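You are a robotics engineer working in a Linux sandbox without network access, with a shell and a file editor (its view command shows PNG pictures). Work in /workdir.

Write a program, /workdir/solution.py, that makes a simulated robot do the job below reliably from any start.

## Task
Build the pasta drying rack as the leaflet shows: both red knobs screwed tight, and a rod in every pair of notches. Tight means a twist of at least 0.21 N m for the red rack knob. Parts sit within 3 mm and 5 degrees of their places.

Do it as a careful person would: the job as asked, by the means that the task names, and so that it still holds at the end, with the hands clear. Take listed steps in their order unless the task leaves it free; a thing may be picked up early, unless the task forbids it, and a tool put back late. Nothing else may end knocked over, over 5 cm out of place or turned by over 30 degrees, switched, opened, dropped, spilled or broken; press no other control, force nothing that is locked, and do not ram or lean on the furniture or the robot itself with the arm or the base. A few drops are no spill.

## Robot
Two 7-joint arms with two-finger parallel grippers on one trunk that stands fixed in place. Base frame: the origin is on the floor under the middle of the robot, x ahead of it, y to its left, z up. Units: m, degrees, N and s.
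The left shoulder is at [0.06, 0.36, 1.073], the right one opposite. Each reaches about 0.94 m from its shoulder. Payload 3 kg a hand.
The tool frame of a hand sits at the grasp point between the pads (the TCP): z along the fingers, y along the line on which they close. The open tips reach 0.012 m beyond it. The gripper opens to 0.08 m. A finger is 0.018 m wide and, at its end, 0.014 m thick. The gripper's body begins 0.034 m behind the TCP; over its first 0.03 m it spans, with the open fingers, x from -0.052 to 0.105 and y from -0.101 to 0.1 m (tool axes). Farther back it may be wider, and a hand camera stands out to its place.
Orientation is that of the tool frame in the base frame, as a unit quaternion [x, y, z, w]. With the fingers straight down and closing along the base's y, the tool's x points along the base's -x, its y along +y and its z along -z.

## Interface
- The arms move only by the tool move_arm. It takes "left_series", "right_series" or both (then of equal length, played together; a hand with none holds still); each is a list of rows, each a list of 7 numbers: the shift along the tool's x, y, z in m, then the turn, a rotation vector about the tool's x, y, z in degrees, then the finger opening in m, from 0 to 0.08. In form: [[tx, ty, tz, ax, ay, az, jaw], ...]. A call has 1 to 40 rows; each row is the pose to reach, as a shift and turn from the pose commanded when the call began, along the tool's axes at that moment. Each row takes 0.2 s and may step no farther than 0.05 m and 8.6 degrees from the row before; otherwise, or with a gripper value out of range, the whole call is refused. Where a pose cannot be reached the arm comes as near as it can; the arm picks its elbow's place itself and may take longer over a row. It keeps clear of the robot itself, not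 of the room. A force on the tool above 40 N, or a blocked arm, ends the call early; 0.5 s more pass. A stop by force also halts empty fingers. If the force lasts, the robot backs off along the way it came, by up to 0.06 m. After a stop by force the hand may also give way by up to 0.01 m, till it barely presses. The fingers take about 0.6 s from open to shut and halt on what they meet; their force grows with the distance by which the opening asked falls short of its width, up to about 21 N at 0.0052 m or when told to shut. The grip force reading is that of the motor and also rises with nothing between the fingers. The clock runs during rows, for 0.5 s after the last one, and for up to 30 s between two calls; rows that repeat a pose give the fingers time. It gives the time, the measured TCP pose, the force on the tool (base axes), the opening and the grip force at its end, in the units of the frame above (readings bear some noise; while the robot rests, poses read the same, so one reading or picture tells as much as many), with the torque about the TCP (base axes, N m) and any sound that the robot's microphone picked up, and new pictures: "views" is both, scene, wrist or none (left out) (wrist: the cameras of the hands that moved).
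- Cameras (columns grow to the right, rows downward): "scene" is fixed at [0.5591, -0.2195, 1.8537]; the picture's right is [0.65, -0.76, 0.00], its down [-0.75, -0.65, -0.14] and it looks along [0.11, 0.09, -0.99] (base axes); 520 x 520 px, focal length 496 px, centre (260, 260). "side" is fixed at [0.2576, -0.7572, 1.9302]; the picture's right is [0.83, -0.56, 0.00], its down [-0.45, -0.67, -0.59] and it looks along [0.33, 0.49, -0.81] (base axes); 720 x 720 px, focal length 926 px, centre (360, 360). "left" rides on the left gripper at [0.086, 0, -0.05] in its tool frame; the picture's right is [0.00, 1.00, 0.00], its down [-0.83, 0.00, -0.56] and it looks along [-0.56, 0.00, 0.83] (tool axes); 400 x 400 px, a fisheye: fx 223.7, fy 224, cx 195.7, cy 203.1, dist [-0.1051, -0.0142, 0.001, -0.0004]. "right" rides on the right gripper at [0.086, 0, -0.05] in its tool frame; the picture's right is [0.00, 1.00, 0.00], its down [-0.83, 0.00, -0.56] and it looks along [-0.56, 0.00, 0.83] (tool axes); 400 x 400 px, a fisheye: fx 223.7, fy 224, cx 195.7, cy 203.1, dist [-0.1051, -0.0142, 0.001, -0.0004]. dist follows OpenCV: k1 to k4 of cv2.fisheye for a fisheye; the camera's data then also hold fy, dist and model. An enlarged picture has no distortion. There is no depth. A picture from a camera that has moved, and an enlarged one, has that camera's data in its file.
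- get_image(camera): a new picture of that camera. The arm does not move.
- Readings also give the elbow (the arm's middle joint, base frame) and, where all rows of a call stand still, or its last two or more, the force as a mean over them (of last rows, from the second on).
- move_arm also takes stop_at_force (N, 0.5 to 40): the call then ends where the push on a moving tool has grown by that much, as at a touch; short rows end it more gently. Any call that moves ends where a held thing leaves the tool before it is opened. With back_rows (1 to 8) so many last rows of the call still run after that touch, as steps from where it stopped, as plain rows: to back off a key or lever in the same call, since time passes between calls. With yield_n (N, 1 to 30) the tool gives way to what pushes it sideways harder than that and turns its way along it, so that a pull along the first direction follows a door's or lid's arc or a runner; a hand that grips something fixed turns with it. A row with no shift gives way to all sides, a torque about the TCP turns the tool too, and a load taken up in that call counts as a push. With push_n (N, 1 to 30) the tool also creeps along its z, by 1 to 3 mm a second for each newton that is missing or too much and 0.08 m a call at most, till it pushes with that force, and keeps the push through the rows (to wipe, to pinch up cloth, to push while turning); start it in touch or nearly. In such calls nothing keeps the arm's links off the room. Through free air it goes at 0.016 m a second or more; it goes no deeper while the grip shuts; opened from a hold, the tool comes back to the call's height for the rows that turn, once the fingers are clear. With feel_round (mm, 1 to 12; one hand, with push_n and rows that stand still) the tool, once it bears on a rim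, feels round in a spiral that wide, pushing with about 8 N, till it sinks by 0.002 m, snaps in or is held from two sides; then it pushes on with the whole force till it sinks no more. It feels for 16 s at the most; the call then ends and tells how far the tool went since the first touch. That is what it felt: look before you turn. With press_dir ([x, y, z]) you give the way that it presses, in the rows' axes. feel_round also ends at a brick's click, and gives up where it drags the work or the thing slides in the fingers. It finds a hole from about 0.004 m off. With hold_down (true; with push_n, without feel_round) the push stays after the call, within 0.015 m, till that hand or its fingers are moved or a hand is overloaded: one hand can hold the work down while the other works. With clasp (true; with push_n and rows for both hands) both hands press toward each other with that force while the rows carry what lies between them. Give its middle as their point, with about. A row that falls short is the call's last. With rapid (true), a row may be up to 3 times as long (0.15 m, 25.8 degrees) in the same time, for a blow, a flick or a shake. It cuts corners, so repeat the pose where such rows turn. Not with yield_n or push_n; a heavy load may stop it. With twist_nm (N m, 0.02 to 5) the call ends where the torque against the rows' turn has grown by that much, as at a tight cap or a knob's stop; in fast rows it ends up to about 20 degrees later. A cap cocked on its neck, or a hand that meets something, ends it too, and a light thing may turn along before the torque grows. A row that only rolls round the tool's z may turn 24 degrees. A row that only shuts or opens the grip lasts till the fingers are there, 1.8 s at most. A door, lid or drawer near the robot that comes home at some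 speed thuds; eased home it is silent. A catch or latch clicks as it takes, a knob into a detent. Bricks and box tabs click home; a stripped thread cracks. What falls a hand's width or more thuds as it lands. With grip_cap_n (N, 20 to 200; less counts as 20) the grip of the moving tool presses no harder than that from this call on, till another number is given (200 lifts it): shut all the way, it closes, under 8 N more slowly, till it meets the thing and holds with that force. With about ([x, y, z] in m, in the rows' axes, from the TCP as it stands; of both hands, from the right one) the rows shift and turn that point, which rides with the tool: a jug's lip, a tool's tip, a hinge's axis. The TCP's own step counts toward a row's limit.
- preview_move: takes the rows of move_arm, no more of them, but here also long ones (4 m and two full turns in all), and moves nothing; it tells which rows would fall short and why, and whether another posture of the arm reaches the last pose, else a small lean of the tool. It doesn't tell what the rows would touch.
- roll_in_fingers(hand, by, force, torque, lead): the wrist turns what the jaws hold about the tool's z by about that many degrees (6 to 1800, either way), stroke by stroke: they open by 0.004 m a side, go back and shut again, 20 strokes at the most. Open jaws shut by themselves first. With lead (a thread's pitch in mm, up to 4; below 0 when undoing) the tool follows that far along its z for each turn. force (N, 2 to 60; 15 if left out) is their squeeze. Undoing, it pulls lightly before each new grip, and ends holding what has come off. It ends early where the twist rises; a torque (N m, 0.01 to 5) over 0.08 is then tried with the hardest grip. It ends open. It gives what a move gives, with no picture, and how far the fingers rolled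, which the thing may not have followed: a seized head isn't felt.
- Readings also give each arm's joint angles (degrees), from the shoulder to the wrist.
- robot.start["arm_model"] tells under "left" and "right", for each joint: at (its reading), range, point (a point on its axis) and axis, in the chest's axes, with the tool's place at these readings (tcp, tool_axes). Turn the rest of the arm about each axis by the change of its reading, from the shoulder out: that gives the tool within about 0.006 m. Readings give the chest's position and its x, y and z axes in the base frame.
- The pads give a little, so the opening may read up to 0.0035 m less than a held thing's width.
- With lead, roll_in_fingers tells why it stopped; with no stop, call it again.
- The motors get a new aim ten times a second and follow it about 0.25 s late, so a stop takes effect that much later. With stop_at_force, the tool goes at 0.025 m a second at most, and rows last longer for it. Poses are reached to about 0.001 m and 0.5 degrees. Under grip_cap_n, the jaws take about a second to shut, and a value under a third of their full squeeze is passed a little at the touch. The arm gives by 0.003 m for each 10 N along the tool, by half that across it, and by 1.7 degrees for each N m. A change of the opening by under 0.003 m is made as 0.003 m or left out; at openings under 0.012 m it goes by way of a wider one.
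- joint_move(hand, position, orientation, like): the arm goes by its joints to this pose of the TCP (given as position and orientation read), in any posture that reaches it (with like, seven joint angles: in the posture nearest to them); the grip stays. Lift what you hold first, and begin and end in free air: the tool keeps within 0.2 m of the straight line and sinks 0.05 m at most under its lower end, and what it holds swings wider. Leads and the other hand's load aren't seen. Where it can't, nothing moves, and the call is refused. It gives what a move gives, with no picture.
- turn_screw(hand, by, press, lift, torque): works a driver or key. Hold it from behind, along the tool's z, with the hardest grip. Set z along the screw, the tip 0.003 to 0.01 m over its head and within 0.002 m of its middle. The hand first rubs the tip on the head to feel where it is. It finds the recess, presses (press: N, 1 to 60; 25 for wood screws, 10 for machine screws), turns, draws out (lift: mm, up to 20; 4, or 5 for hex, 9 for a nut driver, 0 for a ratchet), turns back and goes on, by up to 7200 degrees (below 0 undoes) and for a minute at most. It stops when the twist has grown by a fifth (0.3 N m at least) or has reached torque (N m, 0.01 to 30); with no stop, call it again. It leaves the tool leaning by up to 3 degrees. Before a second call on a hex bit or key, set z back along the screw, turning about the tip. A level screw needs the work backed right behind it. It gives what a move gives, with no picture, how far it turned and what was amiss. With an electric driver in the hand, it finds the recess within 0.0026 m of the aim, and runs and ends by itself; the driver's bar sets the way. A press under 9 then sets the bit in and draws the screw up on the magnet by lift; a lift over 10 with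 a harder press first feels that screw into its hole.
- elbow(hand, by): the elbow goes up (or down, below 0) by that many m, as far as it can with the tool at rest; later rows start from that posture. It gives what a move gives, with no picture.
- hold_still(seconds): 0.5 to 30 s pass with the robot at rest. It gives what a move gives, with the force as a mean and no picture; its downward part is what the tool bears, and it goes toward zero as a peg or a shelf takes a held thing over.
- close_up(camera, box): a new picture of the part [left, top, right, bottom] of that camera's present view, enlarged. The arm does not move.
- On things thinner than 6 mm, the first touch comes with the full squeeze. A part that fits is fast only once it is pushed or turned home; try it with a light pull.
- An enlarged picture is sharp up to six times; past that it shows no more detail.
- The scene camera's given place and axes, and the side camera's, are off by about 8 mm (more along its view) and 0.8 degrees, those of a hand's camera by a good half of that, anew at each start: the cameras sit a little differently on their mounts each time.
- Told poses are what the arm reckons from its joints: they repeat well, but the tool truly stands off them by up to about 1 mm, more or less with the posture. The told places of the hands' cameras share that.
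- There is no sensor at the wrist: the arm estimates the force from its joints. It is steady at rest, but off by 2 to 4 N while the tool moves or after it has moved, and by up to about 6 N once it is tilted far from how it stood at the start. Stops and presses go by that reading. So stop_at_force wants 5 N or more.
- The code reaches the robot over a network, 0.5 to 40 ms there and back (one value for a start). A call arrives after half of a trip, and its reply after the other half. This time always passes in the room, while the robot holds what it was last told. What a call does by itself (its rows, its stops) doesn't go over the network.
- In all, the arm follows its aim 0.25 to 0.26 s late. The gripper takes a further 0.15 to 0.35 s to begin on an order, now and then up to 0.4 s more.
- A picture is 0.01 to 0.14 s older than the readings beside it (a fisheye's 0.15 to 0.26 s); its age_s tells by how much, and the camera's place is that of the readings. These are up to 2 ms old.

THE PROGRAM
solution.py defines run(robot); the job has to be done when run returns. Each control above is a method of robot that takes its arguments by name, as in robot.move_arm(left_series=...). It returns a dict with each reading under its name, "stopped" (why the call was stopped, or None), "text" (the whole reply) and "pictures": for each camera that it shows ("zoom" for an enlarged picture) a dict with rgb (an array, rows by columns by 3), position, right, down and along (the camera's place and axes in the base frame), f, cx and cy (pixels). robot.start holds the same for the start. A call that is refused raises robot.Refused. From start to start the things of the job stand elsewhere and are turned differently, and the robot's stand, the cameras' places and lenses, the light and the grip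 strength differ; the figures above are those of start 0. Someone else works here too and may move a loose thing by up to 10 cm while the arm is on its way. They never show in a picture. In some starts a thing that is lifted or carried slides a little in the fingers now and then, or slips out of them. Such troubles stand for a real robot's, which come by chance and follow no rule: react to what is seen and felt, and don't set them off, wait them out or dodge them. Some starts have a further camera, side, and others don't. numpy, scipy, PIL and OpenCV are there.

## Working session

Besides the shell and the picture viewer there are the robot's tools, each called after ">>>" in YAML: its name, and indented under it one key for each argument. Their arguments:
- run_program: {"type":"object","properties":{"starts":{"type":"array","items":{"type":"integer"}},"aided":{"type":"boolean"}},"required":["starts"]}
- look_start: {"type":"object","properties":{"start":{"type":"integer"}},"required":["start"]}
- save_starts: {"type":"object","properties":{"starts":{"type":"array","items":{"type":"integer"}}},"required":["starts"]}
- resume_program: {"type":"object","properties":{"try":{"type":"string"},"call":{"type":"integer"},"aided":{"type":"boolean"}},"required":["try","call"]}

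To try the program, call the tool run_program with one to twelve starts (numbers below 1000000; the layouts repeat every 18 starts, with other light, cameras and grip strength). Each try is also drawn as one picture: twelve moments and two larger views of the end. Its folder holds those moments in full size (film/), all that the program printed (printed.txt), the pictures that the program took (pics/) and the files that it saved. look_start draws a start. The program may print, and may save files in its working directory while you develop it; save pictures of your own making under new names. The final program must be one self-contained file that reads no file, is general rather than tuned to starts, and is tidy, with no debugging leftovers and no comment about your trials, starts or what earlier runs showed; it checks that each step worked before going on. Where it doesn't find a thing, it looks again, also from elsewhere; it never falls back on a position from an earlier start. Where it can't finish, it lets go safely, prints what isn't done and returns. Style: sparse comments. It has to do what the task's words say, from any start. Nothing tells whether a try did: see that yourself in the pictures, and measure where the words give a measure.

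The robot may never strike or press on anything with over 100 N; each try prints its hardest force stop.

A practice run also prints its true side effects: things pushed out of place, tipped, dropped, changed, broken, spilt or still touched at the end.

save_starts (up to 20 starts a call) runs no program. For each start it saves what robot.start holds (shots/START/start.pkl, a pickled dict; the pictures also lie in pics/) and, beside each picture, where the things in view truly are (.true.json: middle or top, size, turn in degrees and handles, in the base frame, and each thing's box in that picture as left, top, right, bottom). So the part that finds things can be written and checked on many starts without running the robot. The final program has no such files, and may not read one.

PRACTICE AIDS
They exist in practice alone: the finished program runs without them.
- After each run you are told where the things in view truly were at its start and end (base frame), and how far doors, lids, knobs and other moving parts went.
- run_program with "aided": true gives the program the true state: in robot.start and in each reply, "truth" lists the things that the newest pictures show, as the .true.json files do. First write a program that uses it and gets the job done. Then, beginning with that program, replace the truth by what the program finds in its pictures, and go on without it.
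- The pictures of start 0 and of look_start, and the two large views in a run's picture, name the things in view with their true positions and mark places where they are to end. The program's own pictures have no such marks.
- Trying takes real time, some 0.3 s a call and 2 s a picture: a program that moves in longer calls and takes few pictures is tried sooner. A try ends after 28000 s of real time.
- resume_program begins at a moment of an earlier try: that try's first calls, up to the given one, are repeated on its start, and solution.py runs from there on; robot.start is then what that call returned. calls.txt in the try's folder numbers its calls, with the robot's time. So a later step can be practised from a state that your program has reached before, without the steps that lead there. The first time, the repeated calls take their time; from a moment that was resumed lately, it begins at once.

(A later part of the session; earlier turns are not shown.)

>>> run_program:
  starts: [0,1,2,3,4,5,6,7,8]
  aided: true

```text
start 0: the program ran to its end; ended at 56 s after 37 calls; force stops 0; side effects: none; picture: runs/008_start0/film.png
truly, at the start (base frame, m): pasta rack base middle [0.736, -0.028, 0.755], turned 82.0 degrees; pasta rack upright middle [0.837, 0.214, 0.843], turned -94.0 degrees; notched rail middle [0.732, 0.366, 0.765], turned 94.0 degrees; pasta rack upright middle [0.768, 0.219, 0.843], turned -94.0 degrees; notched rail middle [0.757, 0.292, 0.765], turned -94.0 degrees; drying rod middle [0.669, -0.424, 0.76], turned -165.0 degrees; drying rod middle [0.697, -0.416, 0.76], turned 15.0 degrees; drying rod middle [0.727, -0.409, 0.76], turned -165.0 degrees; drying rod middle [0.756, -0.401, 0.76], turned -165.0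 degrees; drying rod middle [0.785, -0.393, 0.76], turned -165.0 degrees; drying rod middle [0.814, -0.386, 0.76], turned -165.0 degrees; drying rod middle [0.842, -0.378, 0.76], turned 15.0 degrees; drying rod middle [0.872, -0.37, 0.76], turned -165.0 degrees; red rack knob middle [0.683, 0.143, 0.751], turned 153.0 degrees; red rack knob middle [0.752, 0.152, 0.753], turned -162.0 degrees; pasta rack parts board middle [0.757, 0.28, 0.752], turned -94.0 degrees
truly, at the end (base frame, m): pasta rack base middle [0.736, -0.028, 0.755], turned 82.0 degrees; pasta rack upright middle [0.837, 0.214, 0.843], turned -94.0 degrees; notched rail middle [0.732, 0.366, 0.765], turned 94.0 degrees; pasta rack upright middle [0.768, 0.219, 0.843], turned -94.0 degrees; notched rail middle [0.757, 0.292, 0.765], turned -94.0 degrees; drying rod middle [0.669, -0.424, 0.76], turned -165.0 degrees; drying rod middle [0.697, -0.416, 0.76], turned 15.0 degrees; drying rod middle [0.727, -0.409, 0.76], turned -165.0 degrees; drying rod middle [0.756, -0.401, 0.76], turned -165.0 degrees; drying rod middle [0.785, -0.393, 0.76], turned -165.0 degrees; drying rod middle [0.814, -0.386, 0.76], turned -165.0 degrees; drying rod middle [0.842, -0.378, 0.76], turned 15.0 degrees; drying rod middle [0.872, -0.37, 0.76], turned -165.0 degrees; red rack knob middle [0.683, 0.143, 0.751], turned 153.0 degrees; red rack knob middle [0.752, 0.152, 0.753], turned -162.0 degrees; rod board middle [0.77, -0.397, 0.752], turned -75.0 degrees
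[6.8, 22.5, 23.0, 108.9, -24.5, 14.9, -162.5]
[16.1, 47.5, 9.3, 55.5, -7.2, 77.4, -96.1]
[29.3, 12.5, 0.7, 115.8, -0.5, 42.2, 0.6]
[18.5, 16.6, 7.4, 115.8, -7.0, 12.0, -174.8]
[22.4, 45.0, -8.4, 59.5, 6.2, 75.8, -101.5]
[47.6, 9.2, -21.7, 121.7, 5.0, 39.6, -3.2]

start 1: the program ran to its end; ended at 54 s after 37 calls; force stops 0; side effects: none; picture: runs/008_start1/film.png
truly, at the start (base frame, m): pasta rack base middle [0.749, 0.098, 0.755], turned 105.0 degrees; pasta rack upright middle [0.845, 0.344, 0.843], turned -110.0 degrees; notched rail middle [0.809, 0.495, 0.765], turned -110.0 degrees; pasta rack upright middle [0.779, 0.368, 0.843], turned -110.0 degrees; notched rail middle [0.789, 0.441, 0.765], turned -110.0 degrees; drying rod middle [0.667, -0.202, 0.76], turned 170.0 degrees; drying rod middle [0.695, -0.207, 0.76], turned -10.0 degrees; drying rod middle [0.726, -0.212, 0.76], turned 170.0 degrees; drying rod middle [0.755, -0.217, 0.76], turned 170.0 degrees; drying rod middle [0.785, -0.222, 0.76], turned 170.0 degrees; drying rod middle [0.814, -0.227, 0.76], turned 170.0 degrees; drying rod middle [0.843, -0.232, 0.76], turned -10.0 degrees; drying rod middle [0.874, -0.237, 0.76], turned 170.0 degrees; red rack knob middle [0.671, 0.324, 0.751], turned 94.0 degrees; red rack knob middle [0.744, 0.314, 0.753], turned -23.0 degrees; rod board middle [0.77, -0.219, 0.752], turned -100.0 degrees
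truly, at the end (base frame, m): pasta rack base middle [0.749, 0.098, 0.755], turned 105.0 degrees; pasta rack upright middle [0.845, 0.344, 0.843], turned -110.0 degrees; notched rail middle [0.809, 0.495, 0.765], turned -110.0 degrees; pasta rack upright middle [0.779, 0.368, 0.843], turned -110.0 degrees; notched rail middle [0.789, 0.441, 0.765], turned -110.0 degrees; drying rod middle [0.667, -0.202, 0.76], turned 170.0 degrees; drying rod middle [0.695, -0.207, 0.76], turned -10.0 degrees; drying rod middle [0.726, -0.212, 0.76], turned 170.0 degrees; drying rod middle [0.755, -0.217, 0.76], turned 170.0 degrees; drying rod middle [0.785, -0.222, 0.76], turned 170.0 degrees; drying rod middle [0.814, -0.227, 0.76], turned 170.0 degrees; drying rod middle [0.843, -0.232, 0.76], turned -10.0 degrees; drying rod middle [0.874, -0.237, 0.76], turned 170.0 degrees; red rack knob middle [0.671, 0.324, 0.751], turned 94.0 degrees; red rack knob middle [0.744, 0.314, 0.753], turned -23.0 degrees; rod board middle [0.77, -0.219, 0.752], turned -100.0 degrees
[-0.7, 15.6, 20.6, 118.7, -18.1, 10.8, -166.6]
[7.7, 40.2, 6.4, 67.7, -4.5, 72.3, -97.0]
[21.4, 5.7, -0.5, 125.5, 0.2, 38.7, -0.4]
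[25.7, 28.8, 8.5, 96.9, -10.1, 18.8, -173.0]
[27.3, 48.0, -4.6, 54.0, 3.6, 78.2, -100.3]
[51.1, 21.1, -19.1, 104.8, 9.4, 45.5, -5.9]

start 2: the program ran to its end; ended at 54 s after 37 calls; force stops 0; side effects: none; picture: runs/008_start2/film.png
truly, at the start (base frame, m): pasta rack base middle [0.79, 0.103, 0.755], turned -3.0 degrees; pasta rack upright middle [0.789, 0.264, 0.843], turned -91.0 degrees; notched rail middle [0.705, 0.395, 0.765], turned -91.0 degrees; pasta rack upright middle [0.719, 0.265, 0.843], turned -91.0 degrees; notched rail middle [0.705, 0.337, 0.765], turned -91.0 degrees; drying rod middle [0.66, -0.322, 0.76], turned 178.0 degrees; drying rod middle [0.689, -0.323, 0.76], turned -2.0 degrees; drying rod middle [0.72, -0.324, 0.76], turned 178.0 degrees; drying rod middle [0.75, -0.325, 0.76], turned 178.0 degrees; drying rod middle [0.78, -0.327, 0.76], turned 178.0 degrees; drying rod middle [0.81, -0.328, 0.76], turned 178.0 degrees; drying rod middle [0.839, -0.329, 0.76], turned -2.0 degrees; drying rod middle [0.87, -0.33, 0.76], turned 178.0 degrees; red rack knob middle [0.644, 0.183, 0.751], turned -28.0 degrees; red rack knob middle [0.626, 0.293, 0.767], turned -125.0 degrees; rod board middle [0.765, -0.326, 0.752], turned -92.0 degrees
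truly, at the end (base frame, m): pasta rack base middle [0.79, 0.103, 0.755], turned -3.0 degrees; pasta rack upright middle [0.789, 0.264, 0.843], turned -91.0 degrees; notched rail middle [0.705, 0.395, 0.765], turned -91.0 degrees; pasta rack upright middle [0.719, 0.265, 0.843], turned -91.0 degrees; notched rail middle [0.705, 0.337, 0.765], turned -91.0 degrees; drying rod middle [0.66, -0.322, 0.76], turned 178.0 degrees; drying rod middle [0.689, -0.323, 0.76], turned -2.0 degrees; drying rod middle [0.72, -0.324, 0.76], turned 178.0 degrees; drying rod middle [0.75, -0.325, 0.76], turned 178.0 degrees; drying rod middle [0.78, -0.327, 0.76], turned 178.0 degrees; drying rod middle [0.81, -0.328, 0.76], turned 178.0 degrees; drying rod middle [0.839, -0.329, 0.76], turned -2.0 degrees; drying rod middle [0.87, -0.33, 0.76], turned 178.0 degrees; red rack knob middle [0.644, 0.183, 0.751], turned -28.0 degrees; red rack knob middle [0.626, 0.293, 0.767], turned -125.0 degrees; pasta rack parts board middle [0.705, 0.325, 0.752], turned -91.0 degrees
[9.0, 20.2, 10.4, 110.6, -9.9, 13.6, -172.8]
[13.6, 50.1, -5.6, 50.3, 4.3, 80.0, -100.2]
[38.2, 12.0, -19.5, 117.7, 6.2, 41.0, -4.3]
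[25.1, 35.5, 8.6, 86.3, -10.3, 22.8, -173.8]
[26.4, 47.6, -4.9, 54.8, 3.3, 77.8, -100.2]
[50.6, 27.8, -21.2, 95.2, 12.8, 49.1, -7.3]

start 3: the program ran to its end; ended at 57 s after 37 calls; force stops 0; side effects: none; picture: runs/008_start3/film.png
truly, at the start (base frame, m): pasta rack base middle [0.801, 0.142, 0.755], turned -42.0 degrees; pasta rack upright middle [0.81, 0.384, 0.843], turned -102.0 degrees; notched rail middle [0.739, 0.546, 0.765], turned 90.0 degrees; pasta rack upright middle [0.742, 0.398, 0.843], turned -102.0 degrees; notched rail middle [0.697, 0.48, 0.765], turned -102.0 degrees; drying rod middle [0.666, -0.168, 0.76], turned 172.0 degrees; drying rod middle [0.694, -0.172, 0.76], turned -8.0 degrees; drying rod middle [0.725, -0.176, 0.76], turned 172.0 degrees; drying rod middle [0.755, -0.181, 0.76], turned 172.0 degrees; drying rod middle [0.784, -0.185, 0.76], turned 172.0 degrees; drying rod middle [0.814, -0.189, 0.76], turned 172.0 degrees; drying rod middle [0.843, -0.194, 0.76], turned -8.0 degrees; drying rod middle [0.873, -0.198, 0.76], turned 172.0 degrees; red rack knob middle [0.695, 0.33, 0.751], turned -32.0 degrees; red rack knob middle [0.698, 0.432, 0.767], turned 65.0 degrees; rod board middle [0.769, -0.183, 0.752], turned -98.0 degrees
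truly, at the end (base frame, m): pasta rack base middle [0.801, 0.142, 0.755], turned -42.0 degrees; pasta rack upright middle [0.81, 0.384, 0.843], turned -102.0 degrees; notched rail middle [0.739, 0.546, 0.765], turned 90.0 degrees; pasta rack upright middle [0.742, 0.398, 0.843], turned -102.0 degrees; notched rail middle [0.697, 0.48, 0.765], turned -102.0 degrees; drying rod middle [0.666, -0.168, 0.76], turned 172.0 degrees; drying rod middle [0.694, -0.172, 0.76], turned -8.0 degrees; drying rod middle [0.725, -0.176, 0.76], turned 172.0 degrees; drying rod middle [0.755, -0.181, 0.76], turned 172.0 degrees; drying rod middle [0.784, -0.185, 0.76], turned 172.0 degrees; drying rod middle [0.814, -0.189, 0.76], turned 172.0 degrees; drying rod middle [0.843, -0.194, 0.76], turned -8.0 degrees; drying rod middle [0.873, -0.198, 0.76], turned 172.0 degrees; red rack knob middle [0.695, 0.33, 0.751], turned -32.0 degrees; red rack knob middle [0.698, 0.432, 0.767], turned 65.0 degrees; rod board middle [0.769, -0.183, 0.752], turned -98.0 degrees
[1.9, 20.5, 14.5, 110.8, -15.3, 13.7, -168.8]
[8.6, 48.6, -1.6, 52.8, 1.2, 78.6, -99.0]
[27.5, 11.6, -11.6, 117.8, 4.2, 40.8, -3.2]
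[28.5, 41.6, 7.4, 75.6, -8.7, 27.0, -175.2]
[29.7, 48.3, -7.9, 53.5, 6.1, 78.6, -100.9]
[51.9, 34.1, -22.4, 85.7, 15.5, 53.2, -8.4]

start 4: the program ran to its end; ended at 55 s after 37 calls; force stops 0; side effects: none; picture: runs/008_start4/film.png
truly, at the start (base frame, m): pasta rack base middle [0.789, 0.089, 0.755], turned -95.0 degrees; pasta rack upright middle [0.835, 0.317, 0.843], turned -88.0 degrees; notched rail middle [0.697, 0.433, 0.765], turned -91.0 degrees; pasta rack upright middle [0.765, 0.314, 0.843], turned -88.0 degrees; notched rail middle [0.748, 0.386, 0.765], turned -88.0 degrees; drying rod middle [0.668, -0.288, 0.76], turned 170.0 degrees; drying rod middle [0.697, -0.293, 0.76], turned -10.0 degrees; drying rod middle [0.728, -0.298, 0.76], turned 170.0 degrees; drying rod middle [0.757, -0.303, 0.76], turned 170.0 degrees; drying rod middle [0.787, -0.308, 0.76], turned 170.0 degrees; drying rod middle [0.816, -0.313, 0.76], turned 170.0 degrees; drying rod middle [0.845, -0.318, 0.76], turned -10.0 degrees; drying rod middle [0.876, -0.323, 0.76], turned 170.0 degrees; red rack knob middle [0.682, 0.276, 0.767], turned 27.0 degrees; red rack knob middle [0.625, 0.292, 0.767], turned 98.0 degrees; pasta rack parts board middle [0.748, 0.374, 0.752], turned -88.0 degrees
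truly, at the end (base frame, m): pasta rack base middle [0.789, 0.089, 0.755], turned -95.0 degrees; pasta rack upright middle [0.835, 0.317, 0.843], turned -88.0 degrees; notched rail middle [0.697, 0.433, 0.765], turned -91.0 degrees; pasta rack upright middle [0.765, 0.314, 0.843], turned -88.0 degrees; notched rail middle [0.748, 0.386, 0.765], turned -88.0 degrees; drying rod middle [0.668, -0.288, 0.76], turned 170.0 degrees; drying rod middle [0.697, -0.293, 0.76], turned -10.0 degrees; drying rod middle [0.728, -0.298, 0.76], turned 170.0 degrees; drying rod middle [0.757, -0.303, 0.76], turned 170.0 degrees; drying rod middle [0.787, -0.308, 0.76], turned 170.0 degrees; drying rod middle [0.816, -0.313, 0.76], turned 170.0 degrees; drying rod middle [0.845, -0.318, 0.76], turned -10.0 degrees; drying rod middle [0.876, -0.323, 0.76], turned 170.0 degrees; red rack knob middle [0.682, 0.276, 0.767], turned 27.0 degrees; red rack knob middle [0.625, 0.292, 0.767], turned 98.0 degrees; pasta rack parts board middle [0.748, 0.374, 0.752], turned -88.0 degrees
[2.0, 21.6, 18.4, 109.6, -19.8, 14.5, -165.3]
[9.0, 47.7, 4.9, 54.5, -3.7, 78.1, -97.6]
[24.9, 12.3, -4.6, 116.7, 1.0, 41.0, -0.7]
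[24.2, 33.9, 8.6, 88.8, -10.5, 21.9, -173.3]
[26.3, 48.3, -6.3, 53.6, 4.9, 78.5, -100.7]
[49.3, 26.4, -20.4, 97.2, 11.7, 48.3, -6.9]

start 5: the program ran to its end; ended at 55 s after 37 calls; force stops 0; side effects: none; picture: runs/008_start5/film.png
truly, at the start (base frame, m): pasta rack base middle [0.726, 0.048, 0.755], turned -99.0 degrees; pasta rack upright middle [0.857, 0.305, 0.843], turned -99.0 degrees; notched rail middle [0.795, 0.447, 0.765], turned -99.0 degrees; pasta rack upright middle [0.788, 0.316, 0.843], turned -99.0 degrees; notched rail middle [0.737, 0.263, 0.753], turned -101.0 degrees; drying rod middle [0.671, -0.319, 0.76], turned -166.0 degrees; drying rod middle [0.699, -0.312, 0.76], turned 14.0 degrees; drying rod middle [0.729, -0.305, 0.76], turned -166.0 degrees; drying rod middle [0.759, -0.298, 0.76], turned -166.0 degrees; drying rod middle [0.788, -0.291, 0.76], turned -166.0 degrees; drying rod middle [0.817, -0.284, 0.76], turned -166.0 degrees; drying rod middle [0.845, -0.277, 0.76], turned 14.0 degrees; drying rod middle [0.875, -0.269, 0.76], turned -166.0 degrees; red rack knob middle [0.693, 0.344, 0.767], turned -122.0 degrees; red rack knob middle [0.605, 0.363, 0.751], turned -57.0 degrees; pasta rack parts board middle [0.783, 0.378, 0.752], turned -99.0 degrees
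truly, at the end (base frame, m): pasta rack base middle [0.726, 0.048, 0.755], turned -99.0 degrees; pasta rack upright middle [0.857, 0.305, 0.843], turned -99.0 degrees; notched rail middle [0.795, 0.447, 0.765], turned -99.0 degrees; pasta rack upright middle [0.788, 0.316, 0.843], turned -99.0 degrees; notched rail middle [0.737, 0.263, 0.753], turned -101.0 degrees; drying rod middle [0.671, -0.319, 0.76], turned -166.0 degrees; drying rod middle [0.699, -0.312, 0.76], turned 14.0 degrees; drying rod middle [0.729, -0.305, 0.76], turned -166.0 degrees; drying rod middle [0.759, -0.298, 0.76], turned -166.0 degrees; drying rod middle [0.788, -0.291, 0.76], turned -166.0 degrees; drying rod middle [0.817, -0.284, 0.76], turned -166.0 degrees; drying rod middle [0.845, -0.277, 0.76], turned 14.0 degrees; drying rod middle [0.875, -0.269, 0.76], turned -166.0 degrees; red rack knob middle [0.693, 0.344, 0.767], turned -122.0 degrees; red rack knob middle [0.605, 0.363, 0.751], turned -57.0 degrees; rod board middle [0.773, -0.294, 0.752], turned -76.0 degrees
[4.0, 15.1, 20.3, 118.9, -18.6, 11.3, -165.9]
[11.6, 40.2, 6.7, 67.7, -4.4, 72.5, -97.2]
[25.4, 5.5, -0.3, 125.9, -0.4, 38.7, 0.3]
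[24.7, 21.1, 6.9, 109.0, -6.5, 14.3, -175.4]
[26.7, 48.0, -7.0, 54.2, 5.1, 77.8, -100.4]
[50.9, 13.3, -20.3, 116.1, 7.3, 41.5, -5.0]

start 6: the program crashed; ended at 0 s after 1 calls; force stops 0; side effects: none; picture: runs/008_start6/film.png
truly, at the start (base frame, m): pasta rack base middle [0.734, 0.121, 0.755], turned -137.0 degrees; pasta rack upright middle [0.854, 0.374, 0.843], turned -90.0 degrees; notched rail middle [0.768, 0.503, 0.765], turned -90.0 degrees; pasta rack upright middle [0.784, 0.373, 0.843], turned -90.0 degrees; notched rail middle [0.705, 0.453, 0.765], turned 93.0 degrees; drying rod middle [0.666, -0.241, 0.76], turned 179.0 degrees; drying rod middle [0.695, -0.241, 0.76], turned -1.0 degrees; drying rod middle [0.726, -0.242, 0.76], turned 179.0 degrees; drying rod middle [0.756, -0.242, 0.76], turned 179.0 degrees; drying rod middle [0.786, -0.243, 0.76], turned 179.0 degrees; drying rod middle [0.816, -0.243, 0.76], turned 179.0 degrees; drying rod middle [0.845, -0.244, 0.76], turned -1.0 degrees; drying rod middle [0.876, -0.244, 0.76], turned 179.0 degrees; red rack knob middle [0.677, 0.292, 0.751], turned -148.0 degrees; red rack knob middle [0.664, 0.373, 0.767], turned -90.0 degrees; rod board middle [0.77, -0.243, 0.752], turned -91.0 degrees
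truly, at the end (base frame, m): pasta rack base middle [0.734, 0.121, 0.755], turned -137.0 degrees; pasta rack upright middle [0.854, 0.374, 0.843], turned -90.0 degrees; notched rail middle [0.768, 0.503, 0.765], turned -90.0 degrees; pasta rack upright middle [0.784, 0.373, 0.843], turned -90.0 degrees; notched rail middle [0.705, 0.453, 0.765], turned 93.0 degrees; drying rod middle [0.666, -0.241, 0.76], turned 179.0 degrees; drying rod middle [0.695, -0.241, 0.76], turned -1.0 degrees; drying rod middle [0.726, -0.242, 0.76], turned 179.0 degrees; drying rod middle [0.756, -0.242, 0.76], turned 179.0 degrees; drying rod middle [0.786, -0.243, 0.76], turned 179.0 degrees; drying rod middle [0.816, -0.243, 0.76], turned 179.0 degrees; drying rod middle [0.845, -0.244, 0.76], turned -1.0 degrees; drying rod middle [0.876, -0.244, 0.76], turned 179.0 degrees; red rack knob middle [0.677, 0.292, 0.751], turned -148.0 degrees; red rack knob middle [0.664, 0.373, 0.767], turned -90.0 degrees; rod board middle [0.77, -0.243, 0.752], turned -91.0 degrees
Traceback (most recent call last):
  File "solution.py", line 584, in run
    try: main(b, robot)
         ~~~~^^^^^^^^^^
  File "solution.py", line 593, in main
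    p=a.tool[:3,3]; a.move(hand_pose((min(p[0],.6),p[1],1.07),0))
                    ~~~~~~^^^^^^^^^^^^^^^^^^^^^^^^^^^^^^^^^^^^^^^
  File "solution.py", line 520, in move
    reply = self.bench.call("move_arm", **self.series(rows[first:first + 40]), **options)
  File "solution.py", line 568, in call
    reply = getattr(self.robot, name)(**a)
Refused: 0.0801 is not a number from 0 to 0.08

start 7: the program ran to its end; ended at 54 s after 37 calls; force stops 0; side effects: none; picture: runs/008_start7/film.png
truly, at the start (base frame, m): pasta rack base middle [0.738, 0.11, 0.755], turned -164.0 degrees; pasta rack upright middle [0.855, 0.32, 0.843], turned -90.0 degrees; notched rail middle [0.85, 0.508, 0.753], turned -79.0 degrees; pasta rack upright middle [0.785, 0.32, 0.843], turned -90.0 degrees; notched rail middle [0.684, 0.401, 0.765], turned 79.0 degrees; drying rod middle [0.666, -0.27, 0.76], turned 180.0 degrees; drying rod middle [0.694, -0.27, 0.76], turned 0.0 degrees; drying rod middle [0.726, -0.27, 0.76], turned 180.0 degrees; drying rod middle [0.756, -0.27, 0.76], turned 180.0 degrees; drying rod middle [0.786, -0.27, 0.76], turned 180.0 degrees; drying rod middle [0.816, -0.27, 0.76], turned 180.0 degrees; drying rod middle [0.844, -0.27, 0.76], turned 0.0 degrees; drying rod middle [0.876, -0.27, 0.76], turned 180.0 degrees; red rack knob middle [0.667, 0.294, 0.767], turned 78.0 degrees; red rack knob middle [0.776, 0.242, 0.751], turned 157.0 degrees; pasta rack parts board middle [0.77, 0.38, 0.752], turned -90.0 degrees
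truly, at the end (base frame, m): pasta rack base middle [0.738, 0.11, 0.755], turned -164.0 degrees; pasta rack upright middle [0.855, 0.32, 0.843], turned -90.0 degrees; notched rail middle [0.85, 0.508, 0.753], turned -79.0 degrees; pasta rack upright middle [0.785, 0.32, 0.843], turned -90.0 degrees; notched rail middle [0.684, 0.401, 0.765], turned 79.0 degrees; drying rod middle [0.666, -0.27, 0.76], turned 180.0 degrees; drying rod middle [0.694, -0.27, 0.76], turned 0.0 degrees; drying rod middle [0.726, -0.27, 0.76], turned 180.0 degrees; drying rod middle [0.756, -0.27, 0.76], turned 180.0 degrees; drying rod middle [0.786, -0.27, 0.76], turned 180.0 degrees; drying rod middle [0.816, -0.27, 0.76], turned 180.0 degrees; drying rod middle [0.844, -0.27, 0.76], turned 0.0 degrees; drying rod middle [0.876, -0.27, 0.76], turned 180.0 degrees; red rack knob middle [0.667, 0.294, 0.767], turned 78.0 degrees; red rack knob middle [0.776, 0.242, 0.751], turned 157.0 degrees; rod board middle [0.77, -0.27, 0.752], turned -90.0 degrees
[-0.7, 13.0, 19.9, 121.9, -16.3, 10.1, -168.2]
[6.9, 36.7, 6.0, 73.4, -3.8, 70.3, -97.3]
[20.2, 3.5, 0.1, 128.3, 0.2, 38.1, -0.1]
[27.6, 28.5, 7.6, 97.6, -9.1, 18.1, -173.6]
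[30.1, 48.0, -7.7, 54.2, 6.1, 78.3, -101.1]
[54.6, 21.0, -21.7, 105.6, 10.7, 45.1, -6.8]

start 8: the program ran to its end; ended at 56 s after 37 calls; force stops 0; side effects: none; picture: runs/008_start8/film.png
truly, at the start (base frame, m): pasta rack base middle [0.766, -0.006, 0.755], turned -146.0 degrees; pasta rack upright middle [0.86, 0.263, 0.843], turned -88.0 degrees; notched rail middle [0.69, 0.445, 0.749], turned 95.0 degrees; pasta rack upright middle [0.79, 0.261, 0.843], turned -88.0 degrees; notched rail middle [0.773, 0.332, 0.765], turned -88.0 degrees; drying rod middle [0.666, -0.32, 0.76], turned 180.0 degrees; drying rod middle [0.694, -0.32, 0.76], turned 0.0 degrees; drying rod middle [0.726, -0.32, 0.76], turned 180.0 degrees; drying rod middle [0.756, -0.32, 0.76], turned 180.0 degrees; drying rod middle [0.786, -0.32, 0.76], turned 180.0 degrees; drying rod middle [0.816, -0.32, 0.76], turned 180.0 degrees; drying rod middle [0.844, -0.32, 0.76], turned 0.0 degrees; drying rod middle [0.876, -0.32, 0.76], turned 180.0 degrees; red rack knob middle [0.715, 0.184, 0.753], turned 139.0 degrees; red rack knob middle [0.654, 0.235, 0.767], turned 18.0 degrees; pasta rack parts board middle [0.773, 0.32, 0.752], turned -88.0 degrees
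truly, at the end (base frame, m): pasta rack base middle [0.766, -0.006, 0.755], turned -146.0 degrees; pasta rack upright middle [0.86, 0.263, 0.843], turned -88.0 degrees; notched rail middle [0.69, 0.445, 0.749], turned 95.0 degrees; pasta rack upright middle [0.79, 0.261, 0.843], turned -88.0 degrees; notched rail middle [0.773, 0.332, 0.765], turned -88.0 degrees; drying rod middle [0.666, -0.32, 0.76], turned 180.0 degrees; drying rod middle [0.694, -0.32, 0.76], turned 0.0 degrees; drying rod middle [0.726, -0.32, 0.76], turned 180.0 degrees; drying rod middle [0.756, -0.32, 0.76], turned 180.0 degrees; drying rod middle [0.786, -0.32, 0.76], turned 180.0 degrees; drying rod middle [0.816, -0.32, 0.76], turned 180.0 degrees; drying rod middle [0.844, -0.32, 0.76], turned 0.0 degrees; drying rod middle [0.876, -0.32, 0.76], turned 180.0 degrees; red rack knob middle [0.715, 0.184, 0.753], turned 139.0 degrees; red rack knob middle [0.654, 0.235, 0.767], turned 18.0 degrees; rod board middle [0.77, -0.32, 0.752], turned -90.0 degrees
[14.4, 23.8, 13.3, 105.4, -14.1, 15.8, -170.4]
[20.2, 46.7, -2.5, 56.3, 1.7, 77.0, -99.3]
[42.0, 15.4, -15.4, 112.6, 6.3, 42.6, -4.4]
[19.6, 22.5, 7.1, 106.9, -8.1, 15.2, -174.0]
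[22.4, 48.2, -8.2, 53.9, 6.3, 78.3, -101.1]
[47.9, 15.2, -22.3, 113.8, 8.2, 42.4, -5.6]
```

```bash
cd /workdir; ls -la . src dev tmp runs | head -150; cat src/a_geo.py
```

```text
.:
total 64
drwxr-xr-x  9 agent agent  4096 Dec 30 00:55 .
drwxr-xr-x 22 root  root   4096 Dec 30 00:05 ..
drwxr-xr-x  2 agent agent  4096 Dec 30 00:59 dev
drwxr-xr-x  2 agent agent  4096 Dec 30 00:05 pics
drwxr-xr-x 17 agent agent  4096 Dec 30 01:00 runs
drwxr-xr-x 20 agent agent  4096 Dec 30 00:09 shots
-rw-r--r--  1 agent agent 28639 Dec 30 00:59 solution.py
drwxr-xr-x  2 agent agent  4096 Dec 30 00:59 src
drwxr-xr-x  3 agent agent  4096 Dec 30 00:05 start0
drwxr-xr-x  2 agent agent  4096 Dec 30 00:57 tmp

dev:
total 40
drwxr-xr-x 2 agent agent 4096 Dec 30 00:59 .
drwxr-xr-x 9 agent agent 4096 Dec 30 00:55 ..
-rw-r--r-- 1 agent agent 1558 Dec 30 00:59 bench0.py
-rw-r--r-- 1 agent agent 1087 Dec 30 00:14 e1.py
-rw-r--r-- 1 agent agent  473 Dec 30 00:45 e2.py
-rw-r--r-- 1 agent agent  602 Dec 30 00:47 e3.py
-rw-r--r-- 1 agent agent 1900 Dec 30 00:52 e4.py
-rw-r--r-- 1 agent agent 1138 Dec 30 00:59 e5.py
-rw-r--r-- 1 agent agent 5306 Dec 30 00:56 x0.py

runs:
total 68
drwxr-xr-x 17 agent agent 4096 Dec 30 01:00 .
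drwxr-xr-x  9 agent agent 4096 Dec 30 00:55 ..
drwxr-xr-x  4 agent agent 4096 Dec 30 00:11 002_start0
drwxr-xr-x  4 agent agent 4096 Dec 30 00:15 003_start0
drwxr-xr-x  4 agent agent 4096 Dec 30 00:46 004_start0
drwxr-xr-x  4 agent agent 4096 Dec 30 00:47 005_start0
drwxr-xr-x  4 agent agent 4096 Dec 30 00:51 006_start0
drwxr-xr-x  4 agent agent 4096 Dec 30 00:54 007_start0
drwxr-xr-x  4 agent agent 4096 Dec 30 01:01 008_start0
drwxr-xr-x  4 agent agent 4096 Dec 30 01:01 008_start1
drwxr-xr-x  4 agent agent 4096 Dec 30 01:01 008_start2
drwxr-xr-x  4 agent agent 4096 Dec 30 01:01 008_start3
drwxr-xr-x  4 agent agent 4096 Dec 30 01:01 008_start4
drwxr-xr-x  4 agent agent 4096 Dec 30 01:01 008_start5
drwxr-xr-x  4 agent agent 4096 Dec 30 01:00 008_start6
drwxr-xr-x  4 agent agent 4096 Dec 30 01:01 008_start7
drwxr-xr-x  4 agent agent 4096 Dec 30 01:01 008_start8

src:
total 40
drwxr-xr-x 2 agent agent  4096 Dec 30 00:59 .
drwxr-xr-x 9 agent agent  4096 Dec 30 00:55 ..
-rw-r--r-- 1 agent agent 10270 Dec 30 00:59 a_geo.py
-rw-r--r-- 1 agent agent  8687 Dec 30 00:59 b_see.py
-rw-r--r-- 1 agent agent  6986 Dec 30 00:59 d_arm.py

tmp:
total 15476
drwxr-xr-x 2 agent agent    4096 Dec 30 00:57 .
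drwxr-xr-x 9 agent agent    4096 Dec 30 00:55 ..
-rw-r--r-- 1 agent agent 2664660 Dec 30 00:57 a.png
-rw-r--r-- 1 agent agent   28264 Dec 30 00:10 all.txt
-rw-r--r-- 1 agent agent 2490592 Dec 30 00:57 b.png
-rw-r--r-- 1 agent agent 2664660 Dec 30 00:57 c.png
-rw-r--r-- 1 agent agent     579 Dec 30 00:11 mont.py
-rw-r--r-- 1 agent agent 4045489 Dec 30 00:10 scenes0.png
-rw-r--r-- 1 agent agent 3910282 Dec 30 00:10 scenes1.png
-rw-r--r-- 1 agent agent    1044 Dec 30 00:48 t1.py
-rw-r--r-- 1 agent agent    3084 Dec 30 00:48 t2.py
-rw-r--r-- 1 agent agent    3286 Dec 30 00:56 t3.py
-rw-r--r-- 1 agent agent    3564 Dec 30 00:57 t4.py
-rw-r--r-- 1 agent agent    1382 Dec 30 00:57 t5.py
"""Builds the pasta drying rack: base, two uprights, two rails, two knobs, eight rods.

Poses are 4x4 matrices in the base frame; lengths are in metres, angles in degrees.
"""
import itertools

import cv2
import numpy as np
from scipy.optimize import least_squares
from scipy.spatial import ConvexHull
from scipy.spatial.transform import Rotation

RANDOM = np.random.default_rng(1)


class Setback(Exception):
    """A step did not work out; it may be tried again."""


# ---------------------------------------------------------------- geometry

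def shift(x=0.0, y=0.0, z=0.0):
    pose = np.eye(4)
    pose[:3, 3] = x, y, z
    return pose


def turn(x=0.0, y=0.0, z=0.0):
    pose = np.eye(4)
    pose[:3, :3] = Rotation.from_rotvec([x, y, z], degrees=True).as_matrix()
    return pose


def twist(six):
    return shift(*six[:3]) @ turn(*six[3:])


def untwist(pose):
    return np.r_[pose[:3, 3], Rotation.from_matrix(pose[:3, :3]).as_rotvec(degrees=True)]


def inverse(pose):
    return np.linalg.inv(pose)


def apply(pose, points):
    return np.asarray(points) @ pose[:3, :3].T + pose[:3, 3]


def unit(vectors):
    return vectors / (np.linalg.norm(vectors, axis=-1, keepdims=True) + 1e-12)


def heading(vector):
    return np.degrees(np.arctan2(vector[1], vector[0]))


def flat(x, y, z, yaw=0.0):
    return shift(x, y, z) @ turn(z=yaw)


def apart(one, other):
    return np.linalg.norm(one[:3, 3] - other[:3, 3])


def block(low, high, radius=0.0):
    """Corner points of a box whose edges are rounded by radius."""
    low, high = np.array(low) + radius, np.array(high) - radius
    corners = np.array(list(itertools.product(*zip(low, high))))
    if not radius:
        return corners
    ways = unit(np.array([w for w in itertools.product((0, 1, 2), repeat=3) if max(w) == 2], float))
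    outward = np.sign(corners - (low + high) / 2)
    return (corners[:, None] + radius * outward[:, None] * ways).reshape(-1, 3)


def ring(radius, z, count=24):
    angles = np.linspace(0, 2 * np.pi, count, endpoint=False)
    return np.c_[radius * np.cos(angles), radius * np.sin(angles), np.full(count, z)]


def lathe(*profile):
    return np.vstack([ring(radius, z) for radius, z in profile])


def rectangle(x0, x1, y0, y1, z):
    return np.array([[x0, y0, z], [x1, y0, z], [x1, y1, z], [x0, y1, z]])


def strokes(points, closed=True):
    points = np.asarray(points, float)
    pairs = np.stack([points, np.roll(points, -1, axis=0)], axis=1)
    return pairs if closed else pairs[:-1]


def skin(low, high, gap):
    """Points that cover the surface of a box."""
    low, high = np.minimum(low, high), np.maximum(low, high)
    axes = [np.linspace(a, b, int(np.ceil((b - a) / gap)) + 1) for a, b in zip(low, high)]
    grid = np.stack(np.meshgrid(*axes), axis=-1).reshape(-1, 3)
    return grid[(np.isclose(grid, low) | np.isclose(grid, high)).any(axis=1)]


class Solid:
    """A convex piece, given by points on its surface."""

    def __init__(self, points):
        self.points = np.asarray(points, float)
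        self.planes = np.unique(ConvexHull(self.points).equations.round(6), axis=0)
        self.low, self.high = self.points.min(axis=0), self.points.max(axis=0)

    def hides(self, eye, points):
        normals, offsets = self.planes[:, :3], self.planes[:, 3] + 0.00015
        start, rate = normals @ eye + offsets, (points - eye) @ normals.T
        rate[np.abs(rate) < 1e-12] = 1e-12
        cut = -start / rate
        return np.where(rate < 0, cut, 0).max(axis=1) < np.where(rate > 0, cut, 1).min(axis=1).clip(max=1)

    def outline(self, eye):
        rays = unit(self.points - eye)
        along = unit(rays.min(axis=0) + rays.max(axis=0))
        plane = (rays / (rays @ along).clip(0.02)[:, None]) @ np.linalg.svd(along[None])[2][1:].T
        return strokes(self.points[cv2.convexHull(np.float32(plane * 1e3), returnPoints=False)[:, 0]])


class Shape:
    """Rounded pieces show their outlines; sharp pieces show lines, and marks are their clearest lines."""

    def __init__(self, name, rounded=(), sharp=(), lines=(), marks=(), turned=False):
        self.name, self.turned = name, turned
        self.rounded = [Solid(points) for points in rounded]
        self.solids = self.rounded + [Solid(points) for points in sharp]
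        self.lines = np.vstack([np.zeros((0, 2, 3)), *lines])
        self.marks = np.vstack([np.zeros((0, 2, 3)), *marks])
        self.low = np.min([s.low for s in self.solids], axis=0)
        self.high = np.max([s.high for s in self.solids], axis=0)
        self.middle, self.radius = (self.low + self.high) / 2, np.linalg.norm(self.high - self.low) / 2
        self.corners = block(self.low, self.high)
        self.points = np.vstack([s.points for s in self.solids])
        self.cover = np.vstack([skin(s.low, s.high, 0.012) for s in self.solids])

    def hides(self, eye, points):
        rays, middle = unit(points - eye), self.middle - eye
        near = np.linalg.norm(np.cross(rays, middle), axis=1) < self.radius
        if near.any():
            near[near] = np.any([s.hides(eye, points[near]) for s in self.solids], axis=0)
        return near

    def distance(self, points):
        least = np.full(len(points), np.inf)
        for solid in self.solids:
            out = np.maximum(solid.low - points, points - solid.high)
            if self.turned:
                out = np.c_[np.hypot(points[:, 0], points[:, 1]) - solid.high[0], out[:, 2]]
            least = np.minimum(least, np.linalg.norm(out.clip(0), axis=1) + out.max(axis=1).clip(max=0))
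        return least

    def edges(self, eye, gap):
        """Points on the edges, gap radians apart as seen from eye; their directions; which are marks."""
        pairs = np.vstack([self.marks, self.lines] + [s.outline(eye) for s in self.rounded])
        is_mark = np.arange(len(pairs)) < len(self.marks)
        runs, ranges = pairs[:, 1] - pairs[:, 0], np.linalg.norm(pairs - eye, axis=2)
        spans = np.linalg.norm(np.diff(unit(pairs - eye), axis=1)[:, 0], axis=1) * np.where(is_mark, 2.5, 1)
        ends = np.cumsum(spans)
        steps = np.arange(gap / 2, ends[-1], gap)
        index = np.searchsorted(ends, steps)
        share = 1 - (ends[index] - steps) / spans[index]
        share = share * ranges[index, 0] / (share * ranges[index, 0] + (1 - share) * ranges[index, 1])
        end = (0.001 / np.linalg.norm(runs[index], axis=1)).clip(max=0.3)
        points = pairs[index, 0] + (end + (1 - 2 * end) * share)[:, None] * runs[index]
        return points, unit(runs[index]), is_mark[index]


# ---------------------------------------------------------------- the parts

HOLE_X = 0.09
SHOULDER_Z, TENON_Z, STUD_Z, FOOT_Z = 0.148, 0.1655, 0.179, -0.02
RAIL_Z = 0.018
NOTCH_X = [side * (0.03 + 0.026 * i) for side in (-1, 1) for i in range(4)]
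ROD_Z = 0.0145


def slab(name, half_x, half_y, thickness, corner, holes=()):
    """A board with rounded corners; its origin is the middle of its top."""
    arcs = ring(corner, 0, 16)
    rim = np.array([arcs[(4 * k + i) % 16] + (sx * (half_x - corner), sy * (half_y - corner), 0)
                    for k, (sx, sy) in enumerate([(1, 1), (-1, 1), (-1, -1), (1, -1)]) for i in range(5)])
    foot = rim - (0, 0, thickness)
    return Shape(name, sharp=[np.vstack([rim, foot])], lines=[strokes(rim), strokes(foot)], marks=holes)


def make_rail():
    half_x, half_y, floor = 0.1218, 0.0128, 0.0095
    ends = [-half_x] + sorted(x + side * 0.007 for x in NOTCH_X for side in (-1, 1)) + [half_x]
    teeth = list(zip(ends[::2], ends[1::2]))
    curve = [(-0.007, RAIL_Z), (-0.0054, 0.0131), (-0.003, 0.0102), (0, floor)]
    curve += [(-x, z) for x, z in curve[-2::-1]]
    lines = [strokes(rectangle(a, b, -half_y, half_y, RAIL_Z)) for a, b in teeth]
    lines += [strokes([(x + u, y, z) for u, z in curve], False) for x in NOTCH_X for y in (-half_y, half_y)]
    lines += [strokes(rectangle(-half_x, half_x, -half_y, half_y, 0))]
    lines += [[[(x, y, 0), (x, y, RAIL_Z)]] for x in (-half_x, half_x) for y in (-half_y, half_y)]
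    pieces = [block((a, -half_y, 0), (b, half_y, RAIL_Z)) for a, b in teeth]
    return Shape("rail", sharp=pieces + [block((-half_x, -half_y, 0), (half_x, half_y, floor))], lines=lines,
                 marks=[strokes(rectangle(-0.0075, 0.0075, -0.0075, 0.0075, z)) for z in (0, RAIL_Z)])


BASE = slab("base", 0.12, 0.07, 0.03, 0.012,
            [strokes(rectangle(x - 0.0076, x + 0.0076, -0.0076, 0.0076, 0)) for x in (-HOLE_X, HOLE_X)])
BOARD = slab("parts board", 0.135, 0.1, 0.016, 0.01)
TRAY = slab("rod board", 0.125, 0.125, 0.012, 0.004)
RAIL = make_rail()
UPRIGHT = Shape("upright", rounded=[
    block((-0.0109, -0.0109, 0), (0.0109, 0.0109, SHOULDER_Z), 0.001),
    block((-0.007, -0.007, FOOT_Z), (0.007, 0.007, 0.003), 0.0007),
    block((-0.0069, -0.0069, SHOULDER_Z - 0.003), (0.0069, 0.0069, TENON_Z), 0.001),
    lathe((0.003, TENON_Z - 0.002), (0.003, STUD_Z - 0.0015), (0.002, STUD_Z - 0.0005))])
KNOB = Shape("knob", turned=True,
             rounded=[lathe((0.011, 0.004), (0.0145, 0.008), (0.0145, 0.018), (0.014, 0.02), (0.0125, 0.0215),
                            (0.0105, 0.022)), lathe((0.011, 0), (0.011, 0.004))],
             lines=[strokes(ring(0.011, 0)), strokes(ring(0.0145, 0.008))], marks=[strokes(ring(0.0034, 0, 12))])
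ROD = Shape("rod", turned=True, rounded=[lathe((0.005, -0.108), (0.005, 0.108))] + [
    lathe(*[(r, side * z) for r, z in [(0.0062, 0.1065), (0.0075, 0.108), (0.0075, 0.1135), (0.0065, 0.1157),
                                       (0.0045, 0.1165)]]) for side in (-1, 1)])
FINGER = Shape("finger", sharp=[np.vstack([block((-0.01, 0, -0.008), (0.01, 0.016, 0.013)),
                                           block((-0.012, 0, -0.04), (0.012, 0.028, -0.02))])])


class Part:
    def __init__(self, shape, pose):
        self.shape, self.pose = shape, pose

    @property
    def middle(self):
        return apply(self.pose, self.shape.middle)

    @property
    def corners(self):
        return apply(self.pose, self.shape.corners)

    def hides(self, eye, points):
        back = inverse(self.pose)
        return self.shape.hides(apply(back, eye), apply(back, points))

    def distance(self, points):
        return self.shape.distance(apply(inverse(self.pose), points))
```

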